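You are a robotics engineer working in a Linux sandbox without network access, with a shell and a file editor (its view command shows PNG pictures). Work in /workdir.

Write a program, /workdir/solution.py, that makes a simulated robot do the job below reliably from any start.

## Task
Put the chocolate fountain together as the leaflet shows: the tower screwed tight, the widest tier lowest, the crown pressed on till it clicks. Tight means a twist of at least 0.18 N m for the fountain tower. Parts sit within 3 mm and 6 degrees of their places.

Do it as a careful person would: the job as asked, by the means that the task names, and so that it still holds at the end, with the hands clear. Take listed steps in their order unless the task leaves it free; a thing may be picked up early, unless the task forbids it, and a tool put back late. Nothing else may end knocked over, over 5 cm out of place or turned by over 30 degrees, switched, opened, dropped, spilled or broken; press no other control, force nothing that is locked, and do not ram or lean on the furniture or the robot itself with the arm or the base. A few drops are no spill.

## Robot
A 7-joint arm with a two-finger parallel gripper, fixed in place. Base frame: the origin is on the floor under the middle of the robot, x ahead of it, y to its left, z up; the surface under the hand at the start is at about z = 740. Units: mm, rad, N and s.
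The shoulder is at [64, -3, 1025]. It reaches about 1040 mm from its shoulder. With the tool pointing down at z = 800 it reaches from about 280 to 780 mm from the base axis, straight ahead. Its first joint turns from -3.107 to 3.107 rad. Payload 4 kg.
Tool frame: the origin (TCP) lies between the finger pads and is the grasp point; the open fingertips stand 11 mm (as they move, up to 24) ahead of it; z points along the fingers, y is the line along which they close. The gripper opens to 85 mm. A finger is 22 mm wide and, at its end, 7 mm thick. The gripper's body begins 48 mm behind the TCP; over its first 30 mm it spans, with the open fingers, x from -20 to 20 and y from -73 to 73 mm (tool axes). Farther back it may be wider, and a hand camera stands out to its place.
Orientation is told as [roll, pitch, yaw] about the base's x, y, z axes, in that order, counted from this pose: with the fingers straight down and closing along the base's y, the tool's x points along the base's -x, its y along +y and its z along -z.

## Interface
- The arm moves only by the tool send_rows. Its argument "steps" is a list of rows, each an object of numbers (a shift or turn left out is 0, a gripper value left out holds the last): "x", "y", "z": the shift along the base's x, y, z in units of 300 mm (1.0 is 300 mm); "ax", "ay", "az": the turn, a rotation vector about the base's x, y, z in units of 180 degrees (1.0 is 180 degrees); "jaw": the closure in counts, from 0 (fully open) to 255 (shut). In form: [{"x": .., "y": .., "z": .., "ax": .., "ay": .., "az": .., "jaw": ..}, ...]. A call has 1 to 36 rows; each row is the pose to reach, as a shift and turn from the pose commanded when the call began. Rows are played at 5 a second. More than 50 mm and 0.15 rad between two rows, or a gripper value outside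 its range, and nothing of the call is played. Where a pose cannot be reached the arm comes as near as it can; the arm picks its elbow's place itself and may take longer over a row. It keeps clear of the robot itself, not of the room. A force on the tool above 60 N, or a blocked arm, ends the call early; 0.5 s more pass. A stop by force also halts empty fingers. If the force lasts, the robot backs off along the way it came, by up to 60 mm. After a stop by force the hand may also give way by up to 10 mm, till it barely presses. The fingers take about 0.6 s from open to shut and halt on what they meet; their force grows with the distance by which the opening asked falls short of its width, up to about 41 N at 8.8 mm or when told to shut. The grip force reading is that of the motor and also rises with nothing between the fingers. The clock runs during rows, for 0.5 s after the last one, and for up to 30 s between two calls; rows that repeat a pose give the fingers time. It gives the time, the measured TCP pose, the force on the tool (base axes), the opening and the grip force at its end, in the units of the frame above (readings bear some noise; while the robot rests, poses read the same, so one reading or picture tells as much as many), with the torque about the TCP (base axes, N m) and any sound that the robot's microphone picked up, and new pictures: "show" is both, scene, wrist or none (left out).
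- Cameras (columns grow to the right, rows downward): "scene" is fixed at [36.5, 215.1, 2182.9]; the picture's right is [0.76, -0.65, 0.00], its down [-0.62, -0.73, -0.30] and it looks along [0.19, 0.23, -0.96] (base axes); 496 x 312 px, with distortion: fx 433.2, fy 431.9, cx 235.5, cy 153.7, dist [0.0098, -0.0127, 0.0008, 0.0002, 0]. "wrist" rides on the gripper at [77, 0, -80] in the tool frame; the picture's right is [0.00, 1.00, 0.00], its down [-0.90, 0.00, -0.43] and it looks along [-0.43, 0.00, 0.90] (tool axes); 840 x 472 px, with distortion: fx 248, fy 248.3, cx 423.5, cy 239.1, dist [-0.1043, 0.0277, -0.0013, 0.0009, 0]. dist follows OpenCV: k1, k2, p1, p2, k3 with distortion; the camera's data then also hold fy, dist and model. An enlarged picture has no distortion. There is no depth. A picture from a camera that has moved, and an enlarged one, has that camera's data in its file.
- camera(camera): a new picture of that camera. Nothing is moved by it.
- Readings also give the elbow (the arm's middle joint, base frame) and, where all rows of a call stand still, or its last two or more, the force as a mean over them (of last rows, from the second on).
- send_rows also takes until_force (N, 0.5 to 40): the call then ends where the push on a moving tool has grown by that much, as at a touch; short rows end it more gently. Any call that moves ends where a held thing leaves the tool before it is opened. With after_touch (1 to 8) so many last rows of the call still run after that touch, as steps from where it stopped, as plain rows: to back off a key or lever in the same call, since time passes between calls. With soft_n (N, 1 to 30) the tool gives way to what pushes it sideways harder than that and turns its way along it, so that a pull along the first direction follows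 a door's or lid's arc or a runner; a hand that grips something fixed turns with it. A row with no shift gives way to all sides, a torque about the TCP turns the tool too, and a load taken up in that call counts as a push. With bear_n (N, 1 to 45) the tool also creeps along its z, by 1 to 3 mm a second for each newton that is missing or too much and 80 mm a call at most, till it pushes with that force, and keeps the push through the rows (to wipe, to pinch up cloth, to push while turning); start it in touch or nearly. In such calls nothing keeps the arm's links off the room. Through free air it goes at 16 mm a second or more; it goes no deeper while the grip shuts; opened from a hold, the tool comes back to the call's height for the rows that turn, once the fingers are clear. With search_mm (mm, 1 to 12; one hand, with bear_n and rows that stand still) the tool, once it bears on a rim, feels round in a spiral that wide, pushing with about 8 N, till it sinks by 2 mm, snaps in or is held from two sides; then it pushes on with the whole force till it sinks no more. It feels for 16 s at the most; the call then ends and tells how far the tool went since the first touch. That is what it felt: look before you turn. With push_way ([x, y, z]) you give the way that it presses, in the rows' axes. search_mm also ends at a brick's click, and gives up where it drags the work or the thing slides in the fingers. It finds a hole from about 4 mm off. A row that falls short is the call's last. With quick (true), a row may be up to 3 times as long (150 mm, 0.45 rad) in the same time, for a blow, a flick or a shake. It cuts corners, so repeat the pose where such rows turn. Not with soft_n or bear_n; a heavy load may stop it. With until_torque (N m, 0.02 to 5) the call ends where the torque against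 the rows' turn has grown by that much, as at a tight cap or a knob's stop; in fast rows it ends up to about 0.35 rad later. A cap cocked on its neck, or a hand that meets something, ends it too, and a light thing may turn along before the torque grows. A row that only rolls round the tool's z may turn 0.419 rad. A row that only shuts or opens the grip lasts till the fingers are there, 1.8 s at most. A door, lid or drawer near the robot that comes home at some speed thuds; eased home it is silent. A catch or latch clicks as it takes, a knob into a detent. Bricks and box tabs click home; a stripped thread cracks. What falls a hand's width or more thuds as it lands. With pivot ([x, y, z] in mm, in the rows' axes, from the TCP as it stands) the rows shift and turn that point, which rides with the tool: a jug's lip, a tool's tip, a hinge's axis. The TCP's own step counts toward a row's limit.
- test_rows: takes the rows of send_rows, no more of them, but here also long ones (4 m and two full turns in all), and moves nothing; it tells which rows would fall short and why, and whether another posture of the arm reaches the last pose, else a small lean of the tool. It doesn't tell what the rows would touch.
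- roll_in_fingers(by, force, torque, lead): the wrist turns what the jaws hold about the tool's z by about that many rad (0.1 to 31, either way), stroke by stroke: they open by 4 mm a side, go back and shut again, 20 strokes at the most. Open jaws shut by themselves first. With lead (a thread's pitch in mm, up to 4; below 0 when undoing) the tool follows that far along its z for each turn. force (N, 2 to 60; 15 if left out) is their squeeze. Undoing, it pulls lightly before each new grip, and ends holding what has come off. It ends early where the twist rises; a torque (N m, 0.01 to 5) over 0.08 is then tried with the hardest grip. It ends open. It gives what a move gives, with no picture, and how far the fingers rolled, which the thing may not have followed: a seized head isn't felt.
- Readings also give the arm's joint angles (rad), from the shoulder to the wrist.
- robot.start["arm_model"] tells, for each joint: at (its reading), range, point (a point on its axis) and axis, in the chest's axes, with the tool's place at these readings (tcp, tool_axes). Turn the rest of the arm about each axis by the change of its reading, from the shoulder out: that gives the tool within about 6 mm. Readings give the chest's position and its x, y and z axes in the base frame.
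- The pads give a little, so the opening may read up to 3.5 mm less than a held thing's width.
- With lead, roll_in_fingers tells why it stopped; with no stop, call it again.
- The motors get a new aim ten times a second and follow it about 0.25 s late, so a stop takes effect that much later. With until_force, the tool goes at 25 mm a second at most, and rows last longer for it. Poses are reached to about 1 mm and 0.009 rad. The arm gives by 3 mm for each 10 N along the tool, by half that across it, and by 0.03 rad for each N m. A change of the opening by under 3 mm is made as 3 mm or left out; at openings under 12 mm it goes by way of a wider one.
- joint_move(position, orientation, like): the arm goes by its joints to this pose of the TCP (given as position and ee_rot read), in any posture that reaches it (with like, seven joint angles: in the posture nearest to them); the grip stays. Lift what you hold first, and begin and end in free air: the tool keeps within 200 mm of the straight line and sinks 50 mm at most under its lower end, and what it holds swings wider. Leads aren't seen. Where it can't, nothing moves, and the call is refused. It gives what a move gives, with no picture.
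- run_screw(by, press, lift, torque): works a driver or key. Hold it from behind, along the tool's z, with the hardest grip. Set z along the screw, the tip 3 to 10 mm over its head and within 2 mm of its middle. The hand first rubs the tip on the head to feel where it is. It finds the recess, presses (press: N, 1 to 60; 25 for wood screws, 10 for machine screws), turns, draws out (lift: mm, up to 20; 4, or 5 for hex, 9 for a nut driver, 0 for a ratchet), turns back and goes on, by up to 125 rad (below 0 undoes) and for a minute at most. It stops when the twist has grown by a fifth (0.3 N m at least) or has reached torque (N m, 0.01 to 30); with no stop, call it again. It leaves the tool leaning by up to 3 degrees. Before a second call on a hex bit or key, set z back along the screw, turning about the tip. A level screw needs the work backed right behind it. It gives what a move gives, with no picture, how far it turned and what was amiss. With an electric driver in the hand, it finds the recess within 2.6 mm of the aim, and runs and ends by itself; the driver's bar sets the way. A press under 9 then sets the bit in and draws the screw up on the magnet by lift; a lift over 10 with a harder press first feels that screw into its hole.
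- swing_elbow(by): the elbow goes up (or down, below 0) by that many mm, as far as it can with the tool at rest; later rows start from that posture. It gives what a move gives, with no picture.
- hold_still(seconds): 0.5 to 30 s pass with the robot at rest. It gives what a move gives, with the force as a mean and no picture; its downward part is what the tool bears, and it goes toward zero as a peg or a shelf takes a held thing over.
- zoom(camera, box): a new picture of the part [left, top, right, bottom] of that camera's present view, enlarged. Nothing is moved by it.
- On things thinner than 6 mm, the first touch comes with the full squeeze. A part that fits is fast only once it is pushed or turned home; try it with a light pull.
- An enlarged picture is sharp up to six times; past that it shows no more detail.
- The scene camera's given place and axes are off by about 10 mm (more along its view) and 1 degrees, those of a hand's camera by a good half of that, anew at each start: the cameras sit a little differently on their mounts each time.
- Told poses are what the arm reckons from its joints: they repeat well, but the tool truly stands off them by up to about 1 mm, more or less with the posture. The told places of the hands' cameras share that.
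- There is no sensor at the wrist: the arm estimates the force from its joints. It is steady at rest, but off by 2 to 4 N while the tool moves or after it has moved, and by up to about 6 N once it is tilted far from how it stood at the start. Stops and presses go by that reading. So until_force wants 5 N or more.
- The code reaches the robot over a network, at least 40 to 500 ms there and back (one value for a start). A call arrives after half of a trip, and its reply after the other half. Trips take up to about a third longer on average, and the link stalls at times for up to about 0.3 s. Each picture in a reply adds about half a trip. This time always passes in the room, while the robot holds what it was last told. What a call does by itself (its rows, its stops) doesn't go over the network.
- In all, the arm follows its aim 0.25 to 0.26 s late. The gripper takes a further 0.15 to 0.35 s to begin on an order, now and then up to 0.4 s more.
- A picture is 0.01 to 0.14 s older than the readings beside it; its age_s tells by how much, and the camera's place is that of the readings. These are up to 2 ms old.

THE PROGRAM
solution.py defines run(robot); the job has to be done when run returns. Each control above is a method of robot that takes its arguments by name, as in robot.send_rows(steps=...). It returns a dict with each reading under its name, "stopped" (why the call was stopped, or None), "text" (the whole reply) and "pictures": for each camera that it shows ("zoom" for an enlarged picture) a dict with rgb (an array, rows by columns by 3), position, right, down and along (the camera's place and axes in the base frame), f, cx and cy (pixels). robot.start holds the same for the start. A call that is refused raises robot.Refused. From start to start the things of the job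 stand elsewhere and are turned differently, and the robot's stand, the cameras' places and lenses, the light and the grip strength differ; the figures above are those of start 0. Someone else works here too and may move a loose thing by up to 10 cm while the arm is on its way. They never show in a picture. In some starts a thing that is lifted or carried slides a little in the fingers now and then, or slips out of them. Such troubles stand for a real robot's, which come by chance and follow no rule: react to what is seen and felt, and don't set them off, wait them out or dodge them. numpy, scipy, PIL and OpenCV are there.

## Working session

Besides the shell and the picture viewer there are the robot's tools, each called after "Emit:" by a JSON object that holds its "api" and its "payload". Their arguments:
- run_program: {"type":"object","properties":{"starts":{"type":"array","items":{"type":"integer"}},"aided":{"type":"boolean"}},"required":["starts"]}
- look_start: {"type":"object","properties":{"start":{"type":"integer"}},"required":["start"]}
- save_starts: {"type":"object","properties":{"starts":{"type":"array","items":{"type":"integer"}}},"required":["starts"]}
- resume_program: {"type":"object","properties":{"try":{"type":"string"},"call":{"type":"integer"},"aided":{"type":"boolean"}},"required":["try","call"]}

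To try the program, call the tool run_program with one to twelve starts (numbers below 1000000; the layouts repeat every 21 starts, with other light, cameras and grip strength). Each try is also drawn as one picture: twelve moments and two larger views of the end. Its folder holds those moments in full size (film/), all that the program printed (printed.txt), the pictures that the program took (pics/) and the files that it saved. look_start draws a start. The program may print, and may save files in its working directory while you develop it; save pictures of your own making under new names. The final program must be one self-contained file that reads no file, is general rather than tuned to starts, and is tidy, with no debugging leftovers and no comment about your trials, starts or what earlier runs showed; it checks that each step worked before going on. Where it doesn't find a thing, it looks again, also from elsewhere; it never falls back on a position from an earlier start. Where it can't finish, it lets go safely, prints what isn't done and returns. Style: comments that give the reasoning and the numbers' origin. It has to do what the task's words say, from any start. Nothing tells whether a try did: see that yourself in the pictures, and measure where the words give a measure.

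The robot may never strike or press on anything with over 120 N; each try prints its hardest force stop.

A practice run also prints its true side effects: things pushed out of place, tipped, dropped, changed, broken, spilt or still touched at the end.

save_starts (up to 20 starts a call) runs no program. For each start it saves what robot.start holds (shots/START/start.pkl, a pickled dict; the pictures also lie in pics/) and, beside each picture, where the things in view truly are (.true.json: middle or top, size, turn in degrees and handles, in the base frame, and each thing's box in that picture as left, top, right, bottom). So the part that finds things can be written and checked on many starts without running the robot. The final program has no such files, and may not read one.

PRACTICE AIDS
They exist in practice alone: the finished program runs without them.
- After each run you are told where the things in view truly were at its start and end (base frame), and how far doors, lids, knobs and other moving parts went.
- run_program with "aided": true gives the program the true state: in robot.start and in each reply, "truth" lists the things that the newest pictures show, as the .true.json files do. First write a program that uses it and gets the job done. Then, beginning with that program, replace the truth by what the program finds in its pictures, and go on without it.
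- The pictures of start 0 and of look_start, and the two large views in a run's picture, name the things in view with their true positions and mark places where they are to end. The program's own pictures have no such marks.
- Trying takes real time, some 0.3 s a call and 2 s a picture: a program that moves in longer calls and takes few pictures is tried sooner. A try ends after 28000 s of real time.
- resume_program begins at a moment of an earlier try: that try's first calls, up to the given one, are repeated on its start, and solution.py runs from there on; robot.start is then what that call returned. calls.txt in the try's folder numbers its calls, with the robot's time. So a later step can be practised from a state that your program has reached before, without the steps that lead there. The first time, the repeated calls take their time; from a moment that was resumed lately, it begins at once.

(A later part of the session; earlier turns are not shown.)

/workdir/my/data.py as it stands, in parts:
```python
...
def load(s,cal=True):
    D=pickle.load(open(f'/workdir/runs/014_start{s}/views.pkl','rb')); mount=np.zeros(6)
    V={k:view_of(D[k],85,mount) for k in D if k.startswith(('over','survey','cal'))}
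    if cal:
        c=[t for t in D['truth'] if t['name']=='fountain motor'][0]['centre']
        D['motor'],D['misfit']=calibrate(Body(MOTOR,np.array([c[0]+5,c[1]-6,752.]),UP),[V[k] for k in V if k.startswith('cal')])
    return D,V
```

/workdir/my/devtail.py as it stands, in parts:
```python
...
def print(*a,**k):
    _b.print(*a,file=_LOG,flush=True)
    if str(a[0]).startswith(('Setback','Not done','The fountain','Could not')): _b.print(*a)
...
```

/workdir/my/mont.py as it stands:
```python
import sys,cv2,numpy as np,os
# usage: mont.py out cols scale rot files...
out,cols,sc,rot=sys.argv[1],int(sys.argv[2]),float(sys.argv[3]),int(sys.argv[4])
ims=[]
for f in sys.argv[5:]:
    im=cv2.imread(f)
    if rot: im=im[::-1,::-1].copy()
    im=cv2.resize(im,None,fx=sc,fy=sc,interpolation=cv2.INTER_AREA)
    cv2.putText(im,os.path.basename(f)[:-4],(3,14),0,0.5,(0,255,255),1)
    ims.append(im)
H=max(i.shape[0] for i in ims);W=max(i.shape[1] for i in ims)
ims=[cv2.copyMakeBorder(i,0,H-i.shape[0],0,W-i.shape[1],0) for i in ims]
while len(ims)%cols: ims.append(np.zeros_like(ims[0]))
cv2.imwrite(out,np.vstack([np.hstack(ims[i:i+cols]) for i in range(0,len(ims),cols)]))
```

```bash
cd /workdir/runs/048_start20/pics && python3 ../../../my/mont.py /workdir/my/m20.png 4 0.45 0 085_zoom.png 087_zoom.png 098_zoom.png 102_zoom.png 109_zoom.png 113_zoom.png 119_zoom.png 123_zoom.png 125_zoom.png 128_zoom.png 143_zoom.png 146_zoom.png 148_zoom.png 151_zoom.png 153_zoom.png 158_zoom.png 172_zoom.png 175_zoom.png 197_zoom.png 199_zoom.png 201_zoom.png 203_zoom.png 207_zoom.png 233_zoom.png 235_zoom.png 238_zoom.png 240_zoom.png 251_zoom.png
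```

```text
(no output)
```

View /workdir/my/m20.png

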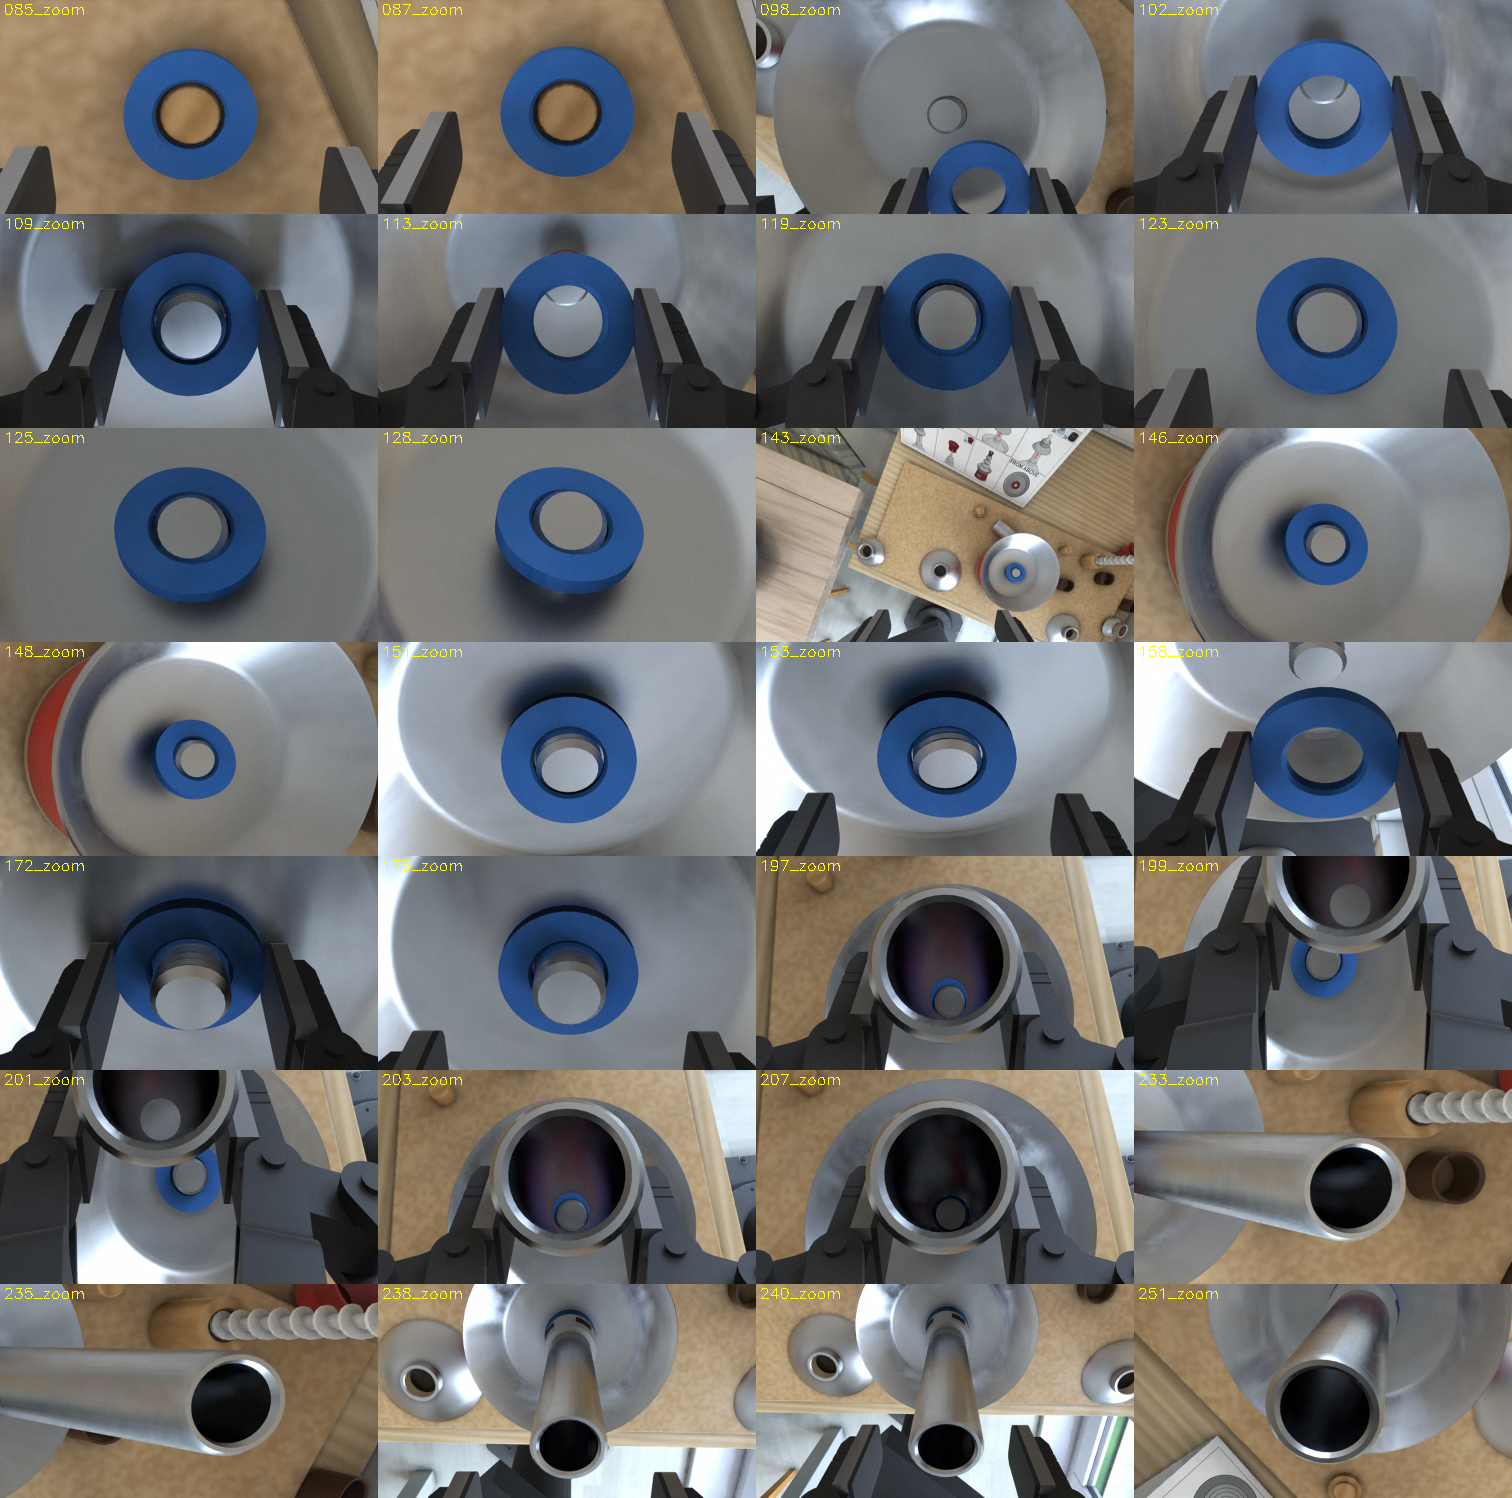

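```bash
cd /workdir && mkdir -p my/ends && python3 - <<'E'
import glob,cv2,numpy as np,os
ims=[]
for s in [20,103,105,106,107,108,109,110,111,112,113,114]:
    fs=sorted(glob.glob(f'runs/048_start{s}/pics/*_zoom.png'))
    row=[]
    for f in fs[-2:]:
        im=cv2.resize(cv2.imread(f),(378,212),interpolation=cv2.INTER_AREA)
        cv2.putText(im,f'{s} '+os.path.basename(f)[:3],(3,14),0,0.5,(0,255,255),1)
        row.append(im)
    ims.append(np.hstack(row))
cv2.imwrite('my/ends/all.png',np.vstack([np.hstack(ims[i:i+2]) for i in range(0,12,2)]))
E
for s in 20 103 105 106 107 108 109 110 111 112 113 114; do echo "$s: rolls $(grep -c roll_in runs/048_start$s/calls.txt)"; cmp runs/048_start$s/solution.py solution.py; done; cat runs/048_start111/printed.txt
```

```text
20: rolls 2
103: rolls 2
105: rolls 2
106: rolls 2
107: rolls 2
108: rolls 2
109: rolls 2
110: rolls 2
111: rolls 2
112: rolls 2
113: rolls 2
114: rolls 2
Setback: the arm fell short on its way (the held thing left the tool; the commanded pose is now the measured one).
Setback: the arm fell short on its way (the held thing left the tool; the commanded pose is now the measured one).
Setback: the narrowest tier is no longer where it was.
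The fountain is together.
```

View /workdir/my/ends/all.png

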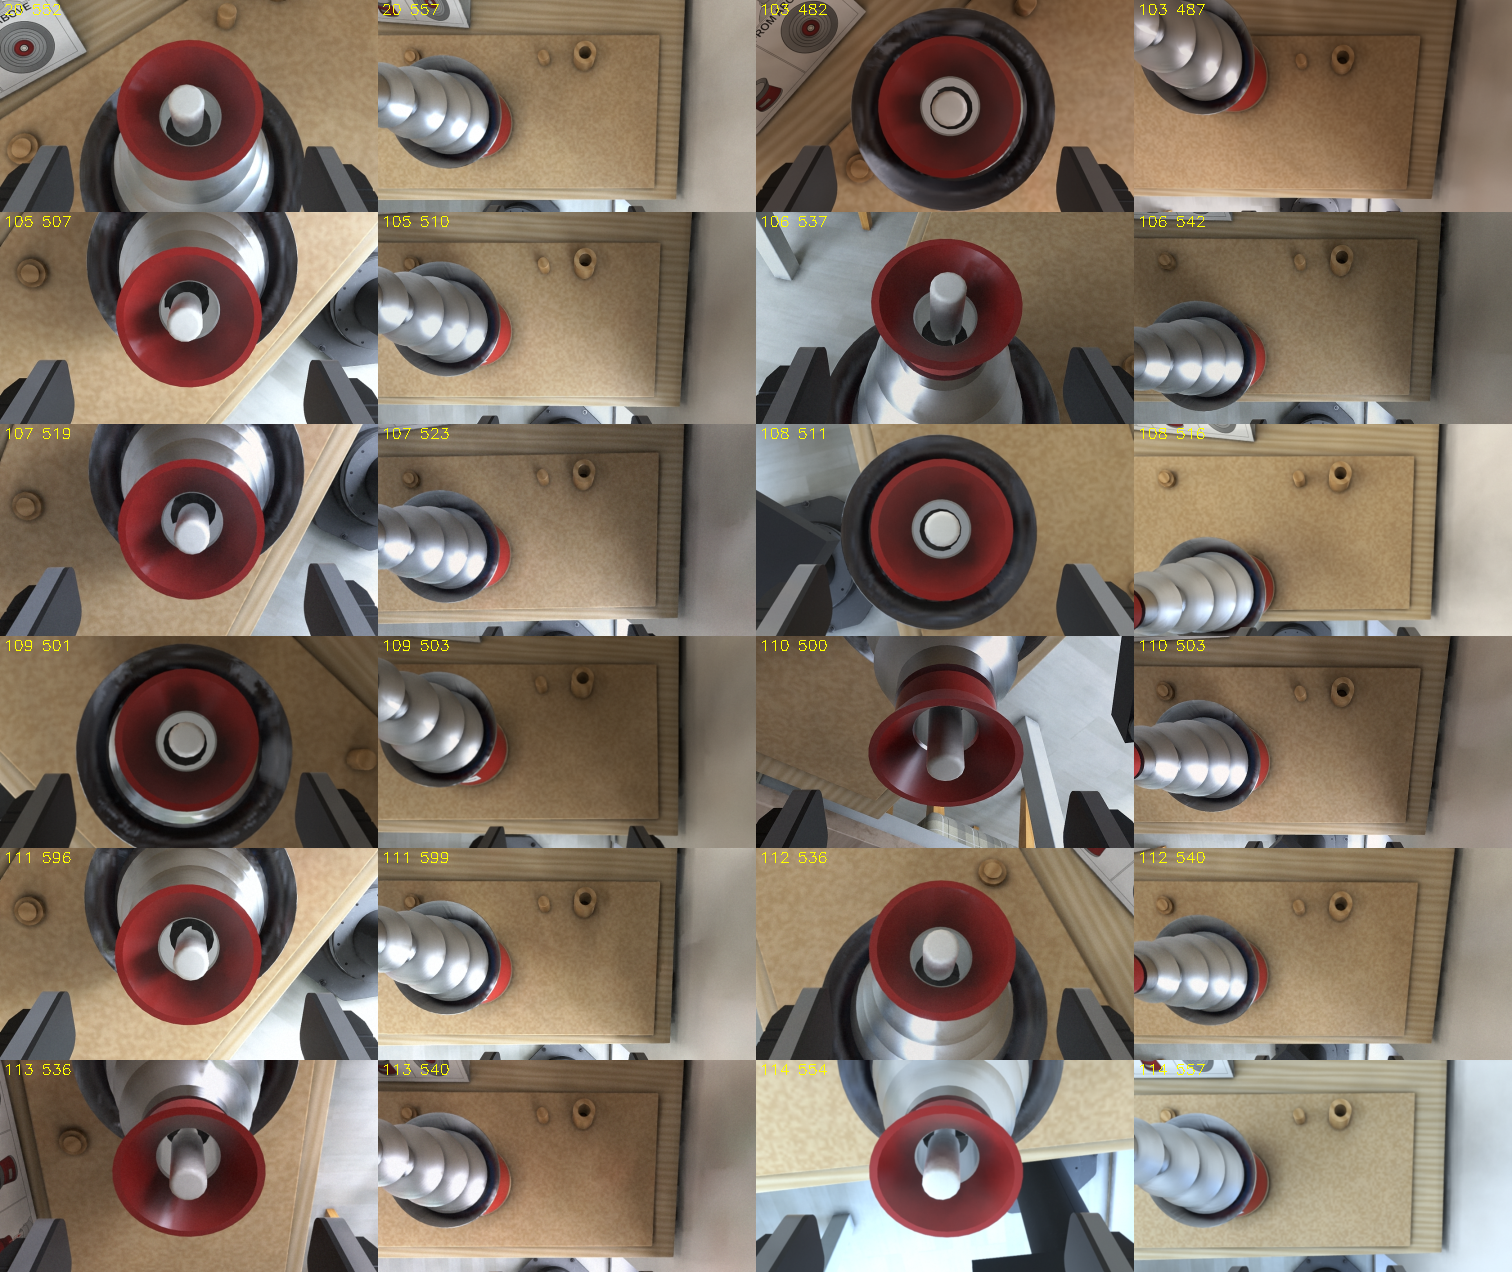

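```bash
cd /workdir && python3 - <<'E'
import glob,cv2,numpy as np,os,json,re
# find the re-surveys (wide pictures) after the first, and show the pictures just before each
rows=[]
for s in [107,111,112,113,114]:
    fs=sorted(glob.glob(f'runs/048_start{s}/pics/*_zoom.png'))
    F=[json.load(open(f[:-4]+'.json')) for f in fs]
    z=np.array([j['position'][2] for j in F]); f=np.array([j['f'] for j in F])
    wide=(z>1170)&(f<520)
    starts=[i for i in range(12,len(fs)-2) if wide[i] and wide[i+1] and not wide[i-1] and not wide[i-2]]
    print(s,[os.path.basename(fs[i])[:3] for i in starts])
    for i in starts:
        row=[]
        for k in (i-3,i-2,i-1,i,i+3):
            im=cv2.resize(cv2.imread(fs[min(k,len(fs)-1)]),(320,180),interpolation=cv2.INTER_AREA)
            cv2.putText(im,f'{s} '+os.path.basename(fs[k])[:3],(3,14),0,0.5,(0,255,255),1)
            row.append(im)
        rows.append(np.hstack(row))
cv2.imwrite('my/ends/slips.png',np.vstack(rows))
E
```

```text
107 []
111 []
112 []
113 []
114 []Traceback (most recent call last):
  File "<stdin>", line 18, in <module>
    return _nx.concatenate(arrs, 0, dtype=dtype, casting=casting)
           ~~~~~~~~~~~~~~~^^^^^^^^^^^^^^^^^^^^^^^^^^^^^^^^^^^^^^^
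ValueError: need at least one array to concatenate
```

View /workdir/my/ends/slips.png

```text
The path /workdir/my/ends/slips.png does not exist. Please provide a valid path.
```

```bash
cd /workdir && python3 - <<'E'
import glob,cv2,numpy as np,os,json,re
for s in [112]:
    fs=sorted(glob.glob(f'runs/048_start{s}/pics/*_zoom.png'))
    F=[json.load(open(f[:-4]+'.json')) for f in fs]
    print(F[0].keys())
    print([(os.path.basename(a)[:3],int(j['position'][2]),int(j.get('f',j.get('fx',0)))) for a,j in zip(fs,F)])
E
```

```text
dict_keys(['position', 'right', 'down', 'along', 'f', 'cx', 'cy', 'age_s'])
[('006', 1284, 229), ('009', 1245, 958), ('018', 1102, 694), ('026', 1094, 655), ('030', 1090, 648), ('038', 1090, 592), ('046', 1227, 459), ('048', 1239, 749), ('052', 1221, 723), ('055', 1228, 460), ('061', 914, 455), ('063', 877, 388), ('068', 895, 361), ('072', 995, 354), ('075', 995, 539), ('079', 995, 547), ('081', 994, 354), ('086', 949, 354), ('089', 986, 423), ('095', 934, 1170), ('098', 897, 937), ('102', 912, 856), ('106', 1023, 835), ('108', 1023, 625), ('110', 1023, 621), ('112', 1023, 835), ('119', 967, 835), ('122', 1008, 1076), ('131', 892, 350), ('133', 857, 316), ('138', 894, 302), ('145', 1099, 301), ('151', 1069, 722), ('154', 1068, 717), ('160', 1098, 301), ('164', 1055, 301), ('167', 1066, 367), ('174', 1176, 814), ('176', 1138, 619), ('187', 1155, 1044), ('189', 1154, 1039), ('193', 1117, 1455), ('195', 1079, 1117), ('200', 1118, 999), ('204', 1366, 1015), ('206', 1366, 1465), ('209', 1366, 1462), ('213', 1365, 1010), ('220', 1210, 1470), ('227', 961, 518), ('229', 922, 444), ('233', 935, 411), ('242', 1233, 410), ('245', 1232, 1468), ('247', 1232, 1466), ('251', 1232, 406), ('256', 1019, 402), ('259', 1041, 543), ('270', 939, 1102), ('272',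 902, 896), ('276', 915, 821), ('283', 1208, 810), ('286', 1207, 1468), ('288', 1208, 1466), ('291', 1207, 806), ('297', 1028, 806), ('300', 1046, 1049), ('306', 960, 600), ('308', 921, 514), ('312', 934, 475), ('318', 1231, 472), ('321', 1230, 1468), ('323', 1230, 1466), ('326', 1230, 469), ('331', 1059, 469), ('334', 1081, 639), ('339', 945, 1085), ('341', 906, 912), ('345', 919, 855), ('349', 1217, 847), ('351', 1216, 1428), ('353', 1216, 1462), ('356', 1216, 847), ('362', 1078, 847), ('365', 1100, 1079), ('372', 956, 711), ('374', 919, 612), ('378', 932, 567), ('383', 1228, 563), ('386', 1227, 1468), ('388', 1228, 1466), ('391', 1227, 563), ('396', 1098, 563), ('399', 1120, 763), ('405', 952, 1208), ('407', 915, 973), ('411', 928, 888), ('416', 942, 887), ('425', 1228, 461), ('428', 1238, 749), ('432', 1221, 721), ('434', 1227, 461), ('440', 946, 1097), ('443', 905, 913), ('447', 919, 848), ('452', 1216, 843), ('454', 1216, 1428), ('456', 1215, 1464), ('459', 1216, 838), ('464', 1117, 838), ('467', 1140, 1067), ('475', 929, 943), ('477', 892, 764), ('481', 905, 692), ('485', 1201, 687), ('487', 1201, 1379), ('489', 1201, 1370), ('491', 1201, 687), ('496', 1114, 687), ('500', 1159, 886), ('505', 939, 1009), ('507', 903, 784), ('511', 916, 687), ('516', 1228, 684), ('519', 1228, 1469), ('521', 1228, 1464), ('524', 1228, 684), ('529', 1174, 684), ('536', 1202, 911), ('540', 1227, 461)]
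```

```bash
cd /workdir && python3 - <<'E'
import glob,cv2,numpy as np,os,json,re
rows=[]
for s in [107,111,112,113,114]:
    fs=sorted(glob.glob(f'runs/048_start{s}/pics/*_zoom.png'))
    F=[json.load(open(f[:-4]+'.json')) for f in fs]
    P=np.array([j['position'] for j in F])
    # the first survey picture is the 7th; later surveys begin at the same place
    starts=[i for i in range(10,len(fs)-2) if np.linalg.norm(P[i]-P[6])<45 and np.linalg.norm(P[i+1]-P[7])<70]
    print(s,[os.path.basename(fs[i])[:3] for i in starts])
    for i in starts:
        row=[]
        for k in (i-3,i-2,i-1,i,i+3):
            im=cv2.resize(cv2.imread(fs[min(k,len(fs)-1)]),(320,180),interpolation=cv2.INTER_AREA)
            cv2.putText(im,f'{s} '+os.path.basename(fs[k])[:3],(3,14),0,0.5,(0,255,255),1)
            row.append(im)
        rows.append(np.hstack(row))
cv2.imwrite('my/ends/slips.png',np.vstack(rows))
E
```

```text
107 ['143']
111 ['204', '293', '519']
112 ['425']
113 ['455']
114 ['344', '480']
```

View /workdir/my/ends/slips.png

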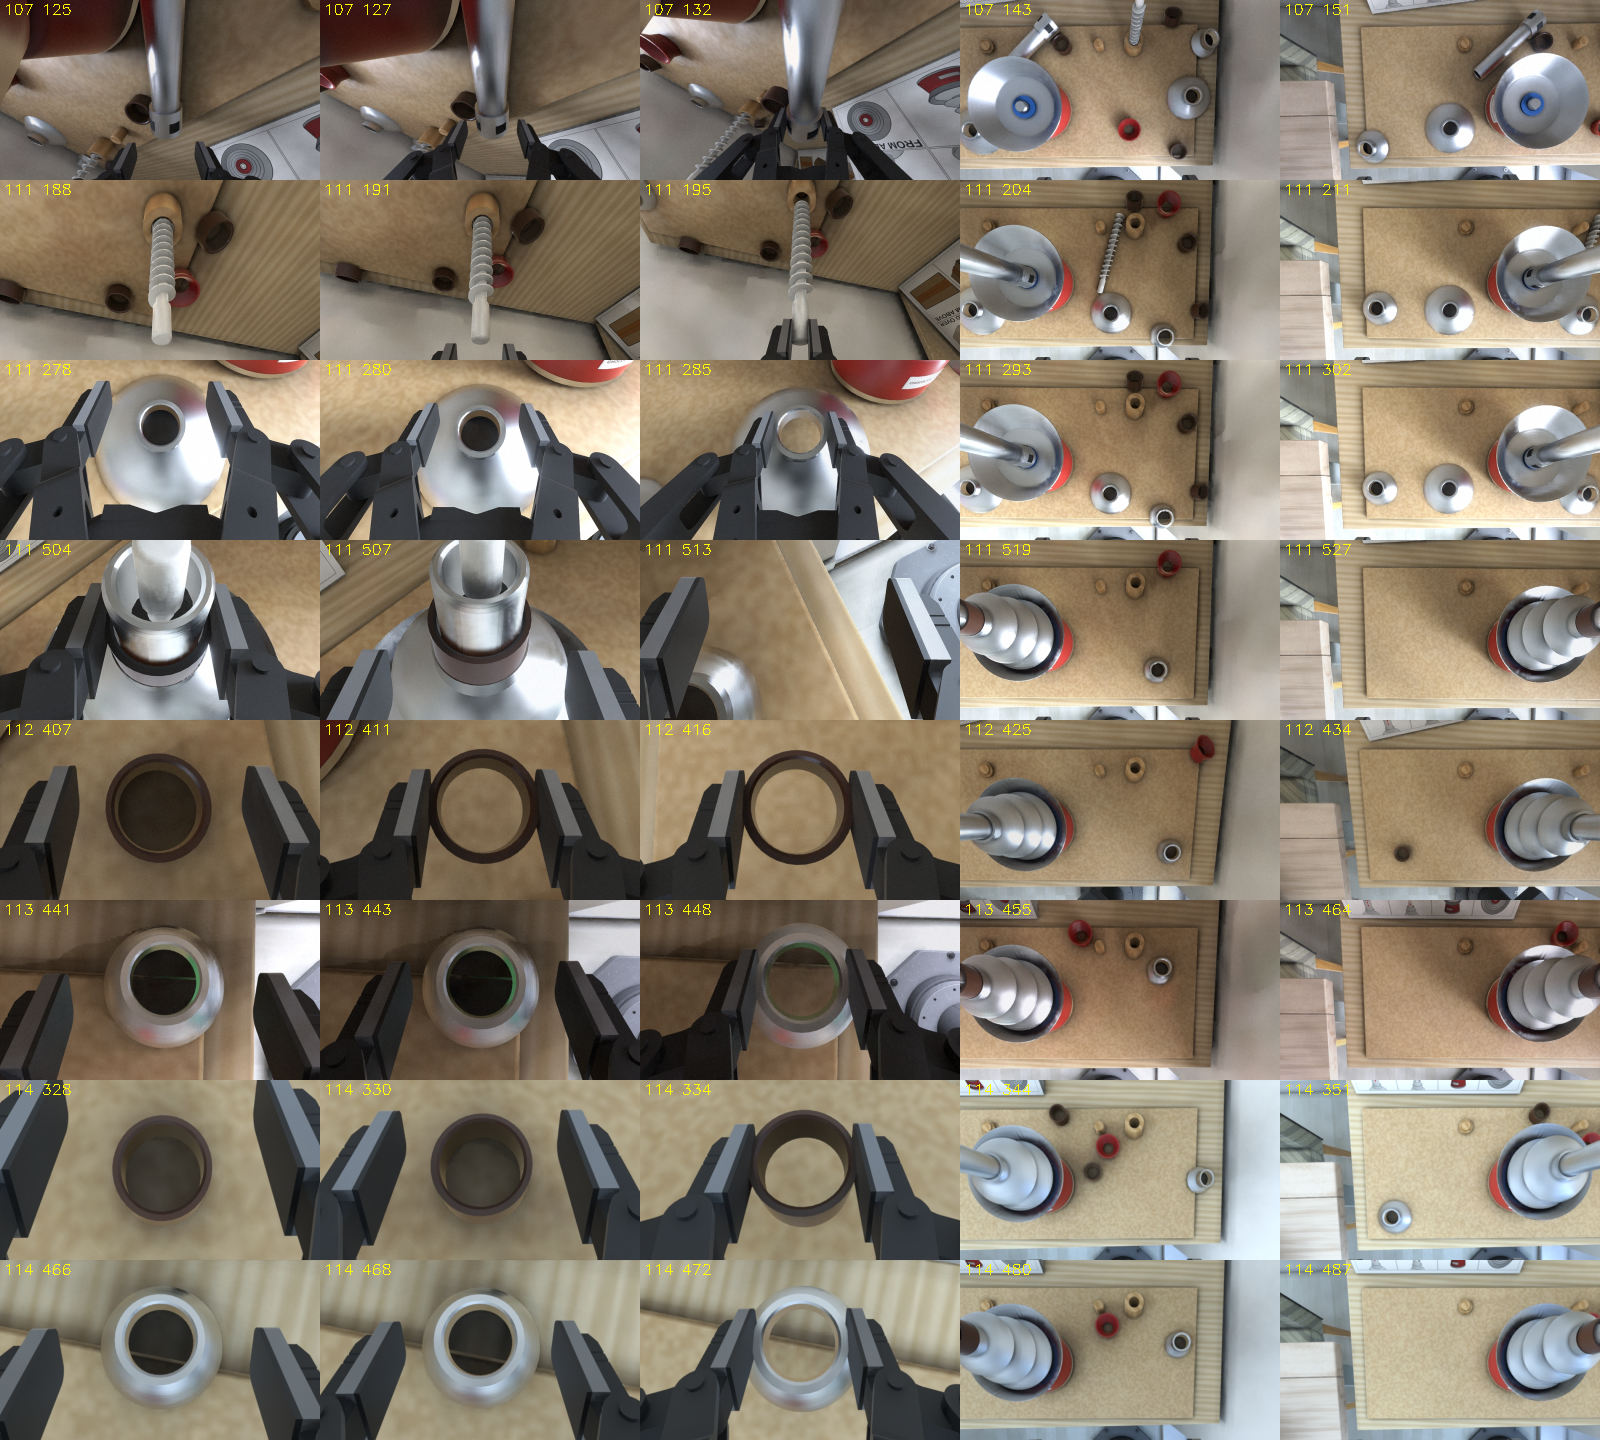

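Emit:
{"api": "run_program", "payload": {"starts": [115,116,117,118,119,120,121,122,123,104], "aided": false}}

```text
start 115: the program ran to its end; ended at 930 s after 458 calls; force stops 0; side effects: none; picture: runs/049_start115/film.png
truly, at the start (base frame, mm): fountain motor middle [237.0, 487.0, 806.0], turned -45.0 degrees; fountain bowl middle [92.0, 752.0, 773.0], turned -45.0 degrees; sealing ring middle [241.0, 681.0, 763.0], turned -45.0 degrees; spiral auger middle [499.0, 416.0, 853.0], turned -45.0 degrees; widest tier middle [63.0, 559.0, 770.0], turned -45.0 degrees; spacer sleeve middle [363.0, 554.0, 763.0], turned 26.0 degrees; wide tier middle [555.0, 252.0, 769.0], turned -158.0 degrees; spacer sleeve middle [385.0, 439.0, 763.0], turned -103.0 degrees; narrow tier middle [-74.0, 636.0, 768.0], turned 45.0 degrees; spacer sleeve middle [484.0, 153.0, 759.0], turned -44.0 degrees; narrowest tier middle [386.0, 204.0, 767.0], turned -45.0 degrees; fountain tower middle [460.0, 359.0, 772.0], turned 72.0 degrees; fountain crown middle [625.0, 397.0, 760.0], turned 28.0 degrees
truly, at the end (base frame, mm): fountain motor middle [238.0, 486.0, 806.0], turned -45.0 degrees; fountain bowl middle [238.0, 487.0, 858.0], turned -23.0 degrees; spiral auger middle [237.0, 488.0, 961.0], turned -36.0 degrees; widest tier middle [238.0, 487.0, 887.0], turned 16.0 degrees; wide tier middle [237.0, 487.0, 928.0], turned -37.0 degrees; narrow tier middle [237.0, 487.0, 969.0], turned 28.0 degrees; narrowest tier middle [238.0, 487.0, 1010.0], turned -2.0 degrees; fountain tower middle [238.0, 486.0, 943.0], turned -151.0 degrees; fountain crown middle [238.0, 486.0, 1042.0], turned 95.0 degrees; fountain board middle [252.0,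 501.0, 766.0], turned -45.0 degrees
The fountain is together.

start 116: the program ran to its end; ended at 969 s after 463 calls; force stops 0; side effects: none; picture: runs/049_start116/film.png
truly, at the start (base frame, mm): fountain motor middle [346.0, 365.0, 806.0], turned -45.0 degrees; fountain bowl middle [201.0, 630.0, 773.0], turned -45.0 degrees; sealing ring middle [349.0, 560.0, 763.0], turned -45.0 degrees; spiral auger middle [608.0, 295.0, 853.0], turned -45.0 degrees; widest tier middle [143.0, 419.0, 770.0], turned 48.0 degrees; spacer sleeve middle [652.0, 154.0, 763.0], turned 123.0 degrees; wide tier middle [414.0, 185.0, 769.0], turned -45.0 degrees; spacer sleeve middle [232.0, 291.0, 763.0], turned 152.0 degrees; narrow tier middle [-7.0, 563.0, 768.0], turned -73.0 degrees; spacer sleeve middle [543.0, 23.0, 763.0], turned -103.0 degrees; narrowest tier middle [495.0, 83.0, 767.0], turned -45.0 degrees; fountain tower middle [422.0, 501.0, 772.0], turned 116.0 degrees; fountain crown middle [754.0, 239.0, 763.0], turned 31.0 degrees; fountain board middle [360.0, 379.0, 766.0], turned -45.0 degrees
truly, at the end (base frame, mm): fountain motor middle [346.0, 365.0, 806.0], turned -46.0 degrees; fountain bowl middle [346.0, 365.0, 858.0], turned -74.0 degrees; spiral auger middle [346.0, 364.0, 961.0], turned 26.0 degrees; widest tier middle [346.0, 364.0, 887.0], turned 38.0 degrees; wide tier middle [345.0, 365.0, 928.0], turned -34.0 degrees; narrow tier middle [345.0, 365.0, 969.0], turned -113.0 degrees; narrowest tier middle [346.0, 365.0, 1010.0], turned 17.0 degrees; fountain tower middle [346.0, 365.0, 943.0], turned -73.0 degrees; fountain crown middle [346.0, 365.0, 1042.0], turned 116.0 degrees; fountain board middle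 [360.0, 379.0, 766.0], turned -45.0 degrees
The fountain is together.

start 117: the program ran to its end; ended at 943 s after 476 calls; force stops 0; side effects: none; picture: runs/049_start117/film.png
truly, at the start (base frame, mm): fountain motor middle [346.0, 371.0, 806.0], turned -45.0 degrees; fountain bowl middle [201.0, 636.0, 773.0], turned -45.0 degrees; sealing ring middle [350.0, 565.0, 763.0], turned -45.0 degrees; spiral auger middle [608.0, 300.0, 853.0], turned -45.0 degrees; widest tier middle [136.0, 422.0, 770.0], turned 58.0 degrees; spacer sleeve middle [270.0, 283.0, 763.0], turned -55.0 degrees; wide tier middle [413.0, 191.0, 769.0], turned -45.0 degrees; spacer sleeve middle [483.0, 266.0, 763.0], turned 176.0 degrees; narrow tier middle [-7.0, 573.0, 768.0], turned 59.0 degrees; spacer sleeve middle [701.0, 266.0, 763.0], turned 122.0 degrees; narrowest tier middle [489.0, 39.0, 767.0], turned -96.0 degrees; fountain tower middle [542.0, 116.0, 773.0], turned 152.0 degrees; fountain crown middle [650.0, 357.0, 761.0], turned 36.0 degrees; fountain board middle [361.0, 385.0, 766.0], turned -45.0 degrees
truly, at the end (base frame, mm): fountain motor middle [347.0, 373.0, 806.0], turned -45.0 degrees; fountain bowl middle [347.0, 373.0, 858.0], turned -67.0 degrees; spiral auger middle [347.0, 371.0, 961.0], turned -36.0 degrees; widest tier middle [347.0, 372.0, 887.0], turned 43.0 degrees; wide tier middle [347.0, 373.0, 928.0], turned -34.0 degrees; narrow tier middle [347.0, 373.0, 969.0], turned 18.0 degrees; narrowest tier middle [346.0, 372.0, 1010.0], turned -47.0 degrees; fountain tower middle [347.0, 373.0, 943.0], turned -82.0 degrees; fountain crown middle [347.0, 373.0, 1042.0], turned 59.0 degrees; fountain board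 middle [361.0, 386.0, 766.0], turned -45.0 degrees
The fountain is together.

start 118: the program ran to its end; ended at 1090 s after 540 calls; force stops 0; side effects: none; picture: runs/049_start118/film.png
truly, at the start (base frame, mm): fountain motor middle [314.0, 392.0, 806.0], turned 46.0 degrees; fountain bowl middle [126.0, 632.0, 773.0], turned -43.0 degrees; sealing ring middle [276.0, 565.0, 763.0], turned -43.0 degrees; spiral auger middle [542.0, 307.0, 853.0], turned -43.0 degrees; widest tier middle [102.0, 439.0, 770.0], turned -43.0 degrees; spacer sleeve middle [516.0, 260.0, 763.0], turned 136.0 degrees; wide tier middle [287.0, 204.0, 769.0], turned -126.0 degrees; spacer sleeve middle [501.0, 29.0, 763.0], turned -149.0 degrees; narrow tier middle [-66.0, 523.0, 768.0], turned 52.0 degrees; spacer sleeve middle [437.0, 302.0, 763.0], turned -26.0 degrees; narrowest tier middle [434.0, 92.0, 767.0], turned -43.0 degrees; fountain tower middle [625.0, 253.0, 769.0], turned 132.0 degrees; fountain crown middle [593.0, 109.0, 763.0], turned -92.0 degrees; fountain board middle [292.0, 385.0, 766.0], turned -43.0 degrees
truly, at the end (base frame, mm): fountain motor middle [314.0, 392.0, 806.0], turned 46.0 degrees; fountain bowl middle [314.0, 391.0, 858.0], turned -44.0 degrees; spiral auger middle [313.0, 392.0, 961.0], turned -35.0 degrees; widest tier middle [314.0, 392.0, 887.0], turned -42.0 degrees; wide tier middle [313.0, 391.0, 928.0], turned -166.0 degrees; narrow tier middle [313.0, 392.0, 969.0], turned 13.0 degrees; narrowest tier middle [314.0, 393.0, 1010.0], turned 19.0 degrees; fountain tower middle [314.0, 392.0, 943.0], turned 163.0 degrees; fountain crown middle [314.0, 392.0, 1042.0], turned -25.0 degrees;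 fountain board middle [292.0, 385.0, 766.0], turned -43.0 degrees
Setback: the sealing ring does not go down to its seat.
Setback: the spacer sleeve has moved.
The fountain is together.

start 119: the program ran to its end; ended at 937 s after 457 calls; force stops 0; side effects: none; picture: runs/049_start119/film.png
truly, at the start (base frame, mm): fountain motor middle [183.0, 463.0, 806.0], turned -45.0 degrees; fountain bowl middle [38.0, 728.0, 773.0], turned -45.0 degrees; sealing ring middle [187.0, 658.0, 763.0], turned -45.0 degrees; spiral auger middle [445.0, 393.0, 853.0], turned -45.0 degrees; widest tier middle [9.0, 536.0, 770.0], turned -45.0 degrees; spacer sleeve middle [272.0, 563.0, 763.0], turned 106.0 degrees; wide tier middle [251.0, 283.0, 769.0], turned -45.0 degrees; spacer sleeve middle [144.0, 332.0, 763.0], turned -153.0 degrees; narrow tier middle [-189.0, 657.0, 764.0], turned -143.0 degrees; spacer sleeve middle [392.0, 120.0, 763.0], turned -84.0 degrees; narrowest tier middle [332.0, 181.0, 767.0], turned -45.0 degrees; fountain tower middle [481.0, 203.0, 770.0], turned -107.0 degrees; fountain crown middle [376.0, 409.0, 766.0], turned -52.0 degrees; fountain board middle [197.0, 477.0, 766.0], turned -45.0 degrees
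truly, at the end (base frame, mm): fountain motor middle [183.0, 463.0, 806.0], turned -45.0 degrees; fountain bowl middle [184.0, 463.0, 858.0], turned -16.0 degrees; spiral auger middle [183.0, 465.0, 961.0], turned 125.0 degrees; widest tier middle [184.0, 464.0, 887.0], turned 16.0 degrees; wide tier middle [183.0, 464.0, 928.0], turned -65.0 degrees; narrow tier middle [184.0, 464.0, 969.0], turned -149.0 degrees; narrowest tier middle [184.0, 463.0, 1010.0], turned -16.0 degrees; fountain tower middle [183.0, 463.0, 943.0], turned -46.0 degrees; fountain crown middle [183.0, 463.0, 1042.0], turned -21.0 degrees; fountain board middle [198.0, 477.0, 766.0], turned -45.0 degrees
The fountain is together.

start 120: the program ran to its end; ended at 991 s after 445 calls; force stops 0; side effects: none; picture: runs/049_start120/film.png
truly, at the start (base frame, mm): fountain motor middle [342.0, 441.0, 806.0], turned -45.0 degrees; fountain bowl middle [199.0, 708.0, 773.0], turned -45.0 degrees; sealing ring middle [347.0, 636.0, 763.0], turned -45.0 degrees; spiral auger middle [603.0, 369.0, 853.0], turned -45.0 degrees; widest tier middle [168.0, 515.0, 770.0], turned -45.0 degrees; spacer sleeve middle [711.0, 363.0, 757.0], turned 87.0 degrees; wide tier middle [469.0, 326.0, 769.0], turned 162.0 degrees; spacer sleeve middle [586.0, 479.0, 759.0], turned 61.0 degrees; narrow tier middle [0.0, 609.0, 768.0], turned 97.0 degrees; spacer sleeve middle [642.0, 425.0, 759.0], turned 125.0 degrees; narrowest tier middle [431.0, 174.0, 767.0], turned 149.0 degrees; fountain tower middle [691.0, 259.0, 769.0], turned -167.0 degrees; fountain crown middle [554.0, 92.0, 766.0], turned -131.0 degrees; fountain board middle [356.0, 455.0, 766.0], turned -45.0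 degrees
truly, at the end (base frame, mm): fountain motor middle [342.0, 441.0, 806.0], turned -46.0 degrees; fountain bowl middle [342.0, 442.0, 858.0], turned -63.0 degrees; spiral auger middle [342.0, 443.0, 961.0], turned -36.0 degrees; widest tier middle [341.0, 442.0, 887.0], turned -54.0 degrees; wide tier middle [343.0, 441.0, 928.0], turned 173.0 degrees; narrow tier middle [342.0, 442.0, 969.0], turned 48.0 degrees; narrowest tier middle [342.0, 442.0, 1010.0], turned -178.0 degrees; fountain tower middle [342.0, 441.0, 943.0], turned -85.0 degrees; fountain crown middle [342.0, 441.0, 1042.0], turned -118.0 degrees; fountain board middle [356.0, 455.0, 766.0], turned -45.0 degrees
The fountain is together.

start 121: the program ran to its end; ended at 1000 s after 483 calls; force stops 0; side effects: none; picture: runs/049_start121/film.png
truly, at the start (base frame, mm): fountain motor middle [273.0, 522.0, 806.0], turned -45.0 degrees; fountain bowl middle [128.0, 787.0, 773.0], turned -45.0 degrees; sealing ring middle [276.0, 716.0, 763.0], turned -45.0 degrees; spiral auger middle [534.0, 451.0, 853.0], turned -45.0 degrees; widest tier middle [98.0, 595.0, 770.0], turned -45.0 degrees; spacer sleeve middle [617.0, 354.0, 763.0], turned 155.0 degrees; wide tier middle [431.0, 306.0, 769.0], turned 142.0 degrees; spacer sleeve middle [481.0, 412.0, 763.0], turned 149.0 degrees; narrow tier middle [-21.0, 688.0, 768.0], turned -45.0 degrees; spacer sleeve middle [522.0, 526.0, 763.0], turned -95.0 degrees; narrowest tier middle [550.0, 248.0, 767.0], turned 92.0 degrees; fountain tower middle [363.0, 663.0, 769.0], turned 93.0 degrees; fountain crown middle [418.0, 554.0, 766.0], turned -46.0 degrees; fountain board middle [287.0, 536.0, 766.0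], turned -45.0 degrees
truly, at the end (base frame, mm): fountain motor middle [273.0, 522.0, 806.0], turned -46.0 degrees; fountain bowl middle [273.0, 521.0, 858.0], turned -28.0 degrees; spiral auger middle [273.0, 521.0, 961.0], turned 95.0 degrees; widest tier middle [274.0, 521.0, 887.0], turned -74.0 degrees; wide tier middle [273.0, 522.0, 928.0], turned 153.0 degrees; narrow tier middle [273.0, 522.0, 969.0], turned -62.0 degrees; narrowest tier middle [273.0, 522.0, 1010.0], turned 116.0 degrees; fountain tower middle [273.0, 522.0, 943.0], turned -13.0 degrees; fountain crown middle [273.0, 522.0, 1042.0], turned -64.0 degrees; fountain board middle [287.0, 536.0, 766.0], turned -45.0 degrees
Setback: the narrowest tier is no longer where it was.
The fountain is together.

start 122: the program ran to its end; ended at 1002 s after 485 calls; force stops 0; side effects: none; picture: runs/049_start122/film.png
truly, at the start (base frame, mm): fountain motor middle [255.0, 491.0, 806.0], turned -6.0 degrees; fountain bowl middle [125.0, 794.0, 773.0], turned -46.0 degrees; sealing ring middle [272.0, 720.0, 763.0], turned -46.0 degrees; spiral auger middle [525.0, 450.0, 853.0], turned -46.0 degrees; widest tier middle [91.0, 602.0, 770.0], turned -46.0 degrees; spacer sleeve middle [491.0, 174.0, 759.0], turned -67.0 degrees; wide tier middle [338.0, 294.0, 769.0], turned -61.0 degrees; spacer sleeve middle [578.0, 500.0, 757.0], turned -135.0 degrees; narrow tier middle [-25.0, 698.0, 768.0], turned -46.0 degrees; spacer sleeve middle [505.0, 267.0, 763.0], turned 147.0 degrees; narrowest tier middle [665.0, 392.0, 764.0], turned -139.0 degrees; fountain tower middle [560.0, 357.0, 772.0], turned -33.0 degrees; fountain crown middle [352.0, 615.0,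 766.0], turned -133.0 degrees
truly, at the end (base frame, mm): fountain motor middle [255.0, 490.0, 806.0], turned -8.0 degrees; fountain bowl middle [255.0, 491.0, 858.0], turned -15.0 degrees; spiral auger middle [255.0, 490.0, 961.0], turned -37.0 degrees; widest tier middle [255.0, 491.0, 887.0], turned -55.0 degrees; wide tier middle [255.0, 490.0, 928.0], turned 61.0 degrees; narrow tier middle [255.0, 491.0, 969.0], turned -67.0 degrees; narrowest tier middle [255.0, 490.0, 1010.0], turned -63.0 degrees; fountain tower middle [255.0, 490.0, 943.0], turned 146.0 degrees; fountain crown middle [255.0, 490.0, 1042.0], turned -133.0 degrees; fountain board middle [279.0, 540.0, 766.0], turned -46.0 degrees
Setback: the tower is no longer where it was.
The fountain is together.

start 123: the program ran to its end; ended at 1072 s after 457 calls; force stops 0; side effects: none; picture: runs/049_start123/film.png
truly, at the start (base frame, mm): fountain motor middle [273.0, 522.0, 806.0], turned -45.0 degrees; fountain bowl middle [128.0, 787.0, 773.0], turned -45.0 degrees; sealing ring middle [276.0, 716.0, 763.0], turned -45.0 degrees; spiral auger middle [535.0, 451.0, 853.0], turned -45.0 degrees; widest tier middle [98.0, 595.0, 770.0], turned -45.0 degrees; spacer sleeve middle [423.0, 397.0, 763.0], turned -122.0 degrees; wide tier middle [340.0, 342.0, 769.0], turned -45.0 degrees; spacer sleeve middle [408.0, 602.0, 763.0], turned 149.0 degrees; narrow tier middle [-89.0, 741.0, 766.0], turned -47.0 degrees; spacer sleeve middle [450.0, 466.0, 763.0], turned 142.0 degrees; narrowest tier middle [391.0, 235.0, 767.0], turned -56.0 degrees; fountain tower middle [536.0, 212.0, 768.0], turned -67.0 degrees; fountain crown middle [619.0, 397.0, 766.0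], turned -170.0 degrees
truly, at the end (base frame, mm): fountain motor middle [273.0, 522.0, 806.0], turned -45.0 degrees; fountain bowl middle [273.0, 522.0, 858.0], turned -25.0 degrees; spiral auger middle [273.0, 521.0, 961.0], turned 95.0 degrees; widest tier middle [273.0, 522.0, 887.0], turned -68.0 degrees; wide tier middle [274.0, 522.0, 928.0], turned -43.0 degrees; narrow tier middle [273.0, 522.0, 969.0], turned -83.0 degrees; narrowest tier middle [273.0, 521.0, 1010.0], turned -22.0 degrees; fountain tower middle [273.0, 522.0, 943.0], turned -102.0 degrees; fountain crown middle [273.0, 522.0, 1042.0], turned -136.0 degrees; fountain board middle [287.0, 536.0, 766.0], turned -45.0 degrees
The fountain is together.

start 104: the program ran to its end; ended at 1086 s after 528 calls; force stops 0; side effects: none; picture: runs/049_start104/film.png
truly, at the start (base frame, mm): fountain motor middle [414.0, 310.0, 806.0], turned -45.0 degrees; fountain bowl middle [269.0, 575.0, 773.0], turned -45.0 degrees; sealing ring middle [418.0, 504.0, 763.0], turned -45.0 degrees; spiral auger middle [676.0, 239.0, 853.0], turned -45.0 degrees; widest tier middle [240.0, 383.0, 770.0], turned -45.0 degrees; spacer sleeve middle [755.0, 54.0, 757.0], turned -43.0 degrees; wide tier middle [540.0, 53.0, 769.0], turned -156.0 degrees; spacer sleeve middle [583.0, 197.0, 763.0], turned 48.0 degrees; narrow tier middle [59.0, 518.0, 768.0], turned 8.0 degrees; spacer sleeve middle [702.0, 171.0, 763.0], turned -99.0 degrees; narrowest tier middle [691.0, 3.0, 764.0], turned 14.0 degrees; fountain tower middle [526.0, 387.0, 772.0], turned 123.0 degrees; fountain crown middle [800.0, 215.0, 761.0], turned 24.0 degrees; fountain board middle [428.0, 324.0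, 766.0], turned -45.0 degrees
truly, at the end (base frame, mm): fountain motor middle [414.0, 309.0, 806.0], turned -46.0 degrees; fountain bowl middle [414.0, 309.0, 858.0], turned -73.0 degrees; spiral auger middle [413.0, 311.0, 961.0], turned -44.0 degrees; widest tier middle [415.0, 310.0, 887.0], turned -94.0 degrees; wide tier middle [413.0, 310.0, 928.0], turned -115.0 degrees; narrow tier middle [413.0, 310.0, 969.0], turned -52.0 degrees; narrowest tier middle [414.0, 310.0, 1010.0], turned 16.0 degrees; fountain tower middle [414.0, 309.0, 943.0], turned -120.0 degrees; fountain crown middle [414.0, 309.0, 1042.0], turned 38.0 degrees; fountain board middle [428.0, 324.0, 766.0], turned -45.0 degrees
Setback: the tower is no longer where it was.
Setback: the tower is not seen to sit right.
The fountain is together.
```

```bash
cd /workdir && for s in 115 116 117 118 119 120 121 122 123 104; do echo "$s: $(grep -B1 roll_in runs/049_start$s/calls.txt | tr '\n' ';')"; cmp runs/049_start$s/solution.py solution.py; done
python3 - <<'E'
import glob,cv2,numpy as np,os,json
out=[]
for s,a,b in [(104,14,54),(118,16,56)]:
    fs=sorted(glob.glob(f'runs/049_start{s}/pics/*_zoom.png'))[a:b]
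    ims=[]
    for f in fs:
        im=cv2.resize(cv2.imread(f),(200,112),interpolation=cv2.INTER_AREA)
        cv2.putText(im,f'{s} '+os.path.basename(f)[:3],(3,12),0,0.4,(0,255,255),1)
        ims.append(im)
    out+= [np.hstack(ims[i:i+8]) for i in range(0,40,8)]
cv2.imwrite('my/ends/b2.png',np.vstack(out))
E
```

```text
115: 143 271.0 s send_rows;144 308.5 s roll_in_fingers;145 365.2 s roll_in_fingers;
116: 138 277.5 s send_rows;139 315.1 s roll_in_fingers;140 372.6 s roll_in_fingers;
117: 140 260.5 s send_rows;141 298.0 s roll_in_fingers;142 357.2 s roll_in_fingers;
118: 210 391.8 s send_rows;211 450.3 s roll_in_fingers;212 495.8 s roll_in_fingers;
119: 145 279.6 s send_rows;146 317.8 s roll_in_fingers;147 374.7 s roll_in_fingers;
120: 148 317.1 s send_rows;149 355.8 s roll_in_fingers;150 411.3 s roll_in_fingers;
121: 138 272.9 s send_rows;139 310.8 s roll_in_fingers;140 366.7 s roll_in_fingers;
122: 163 335.2 s send_rows;164 373.2 s roll_in_fingers;165 428.0 s roll_in_fingers;
123: 137 300.4 s send_rows;138 338.1 s roll_in_fingers;139 394.0 s roll_in_fingers;
104: 226 471.1 s send_rows;227 529.1 s roll_in_fingers;228 575.6 s roll_in_fingers;
```

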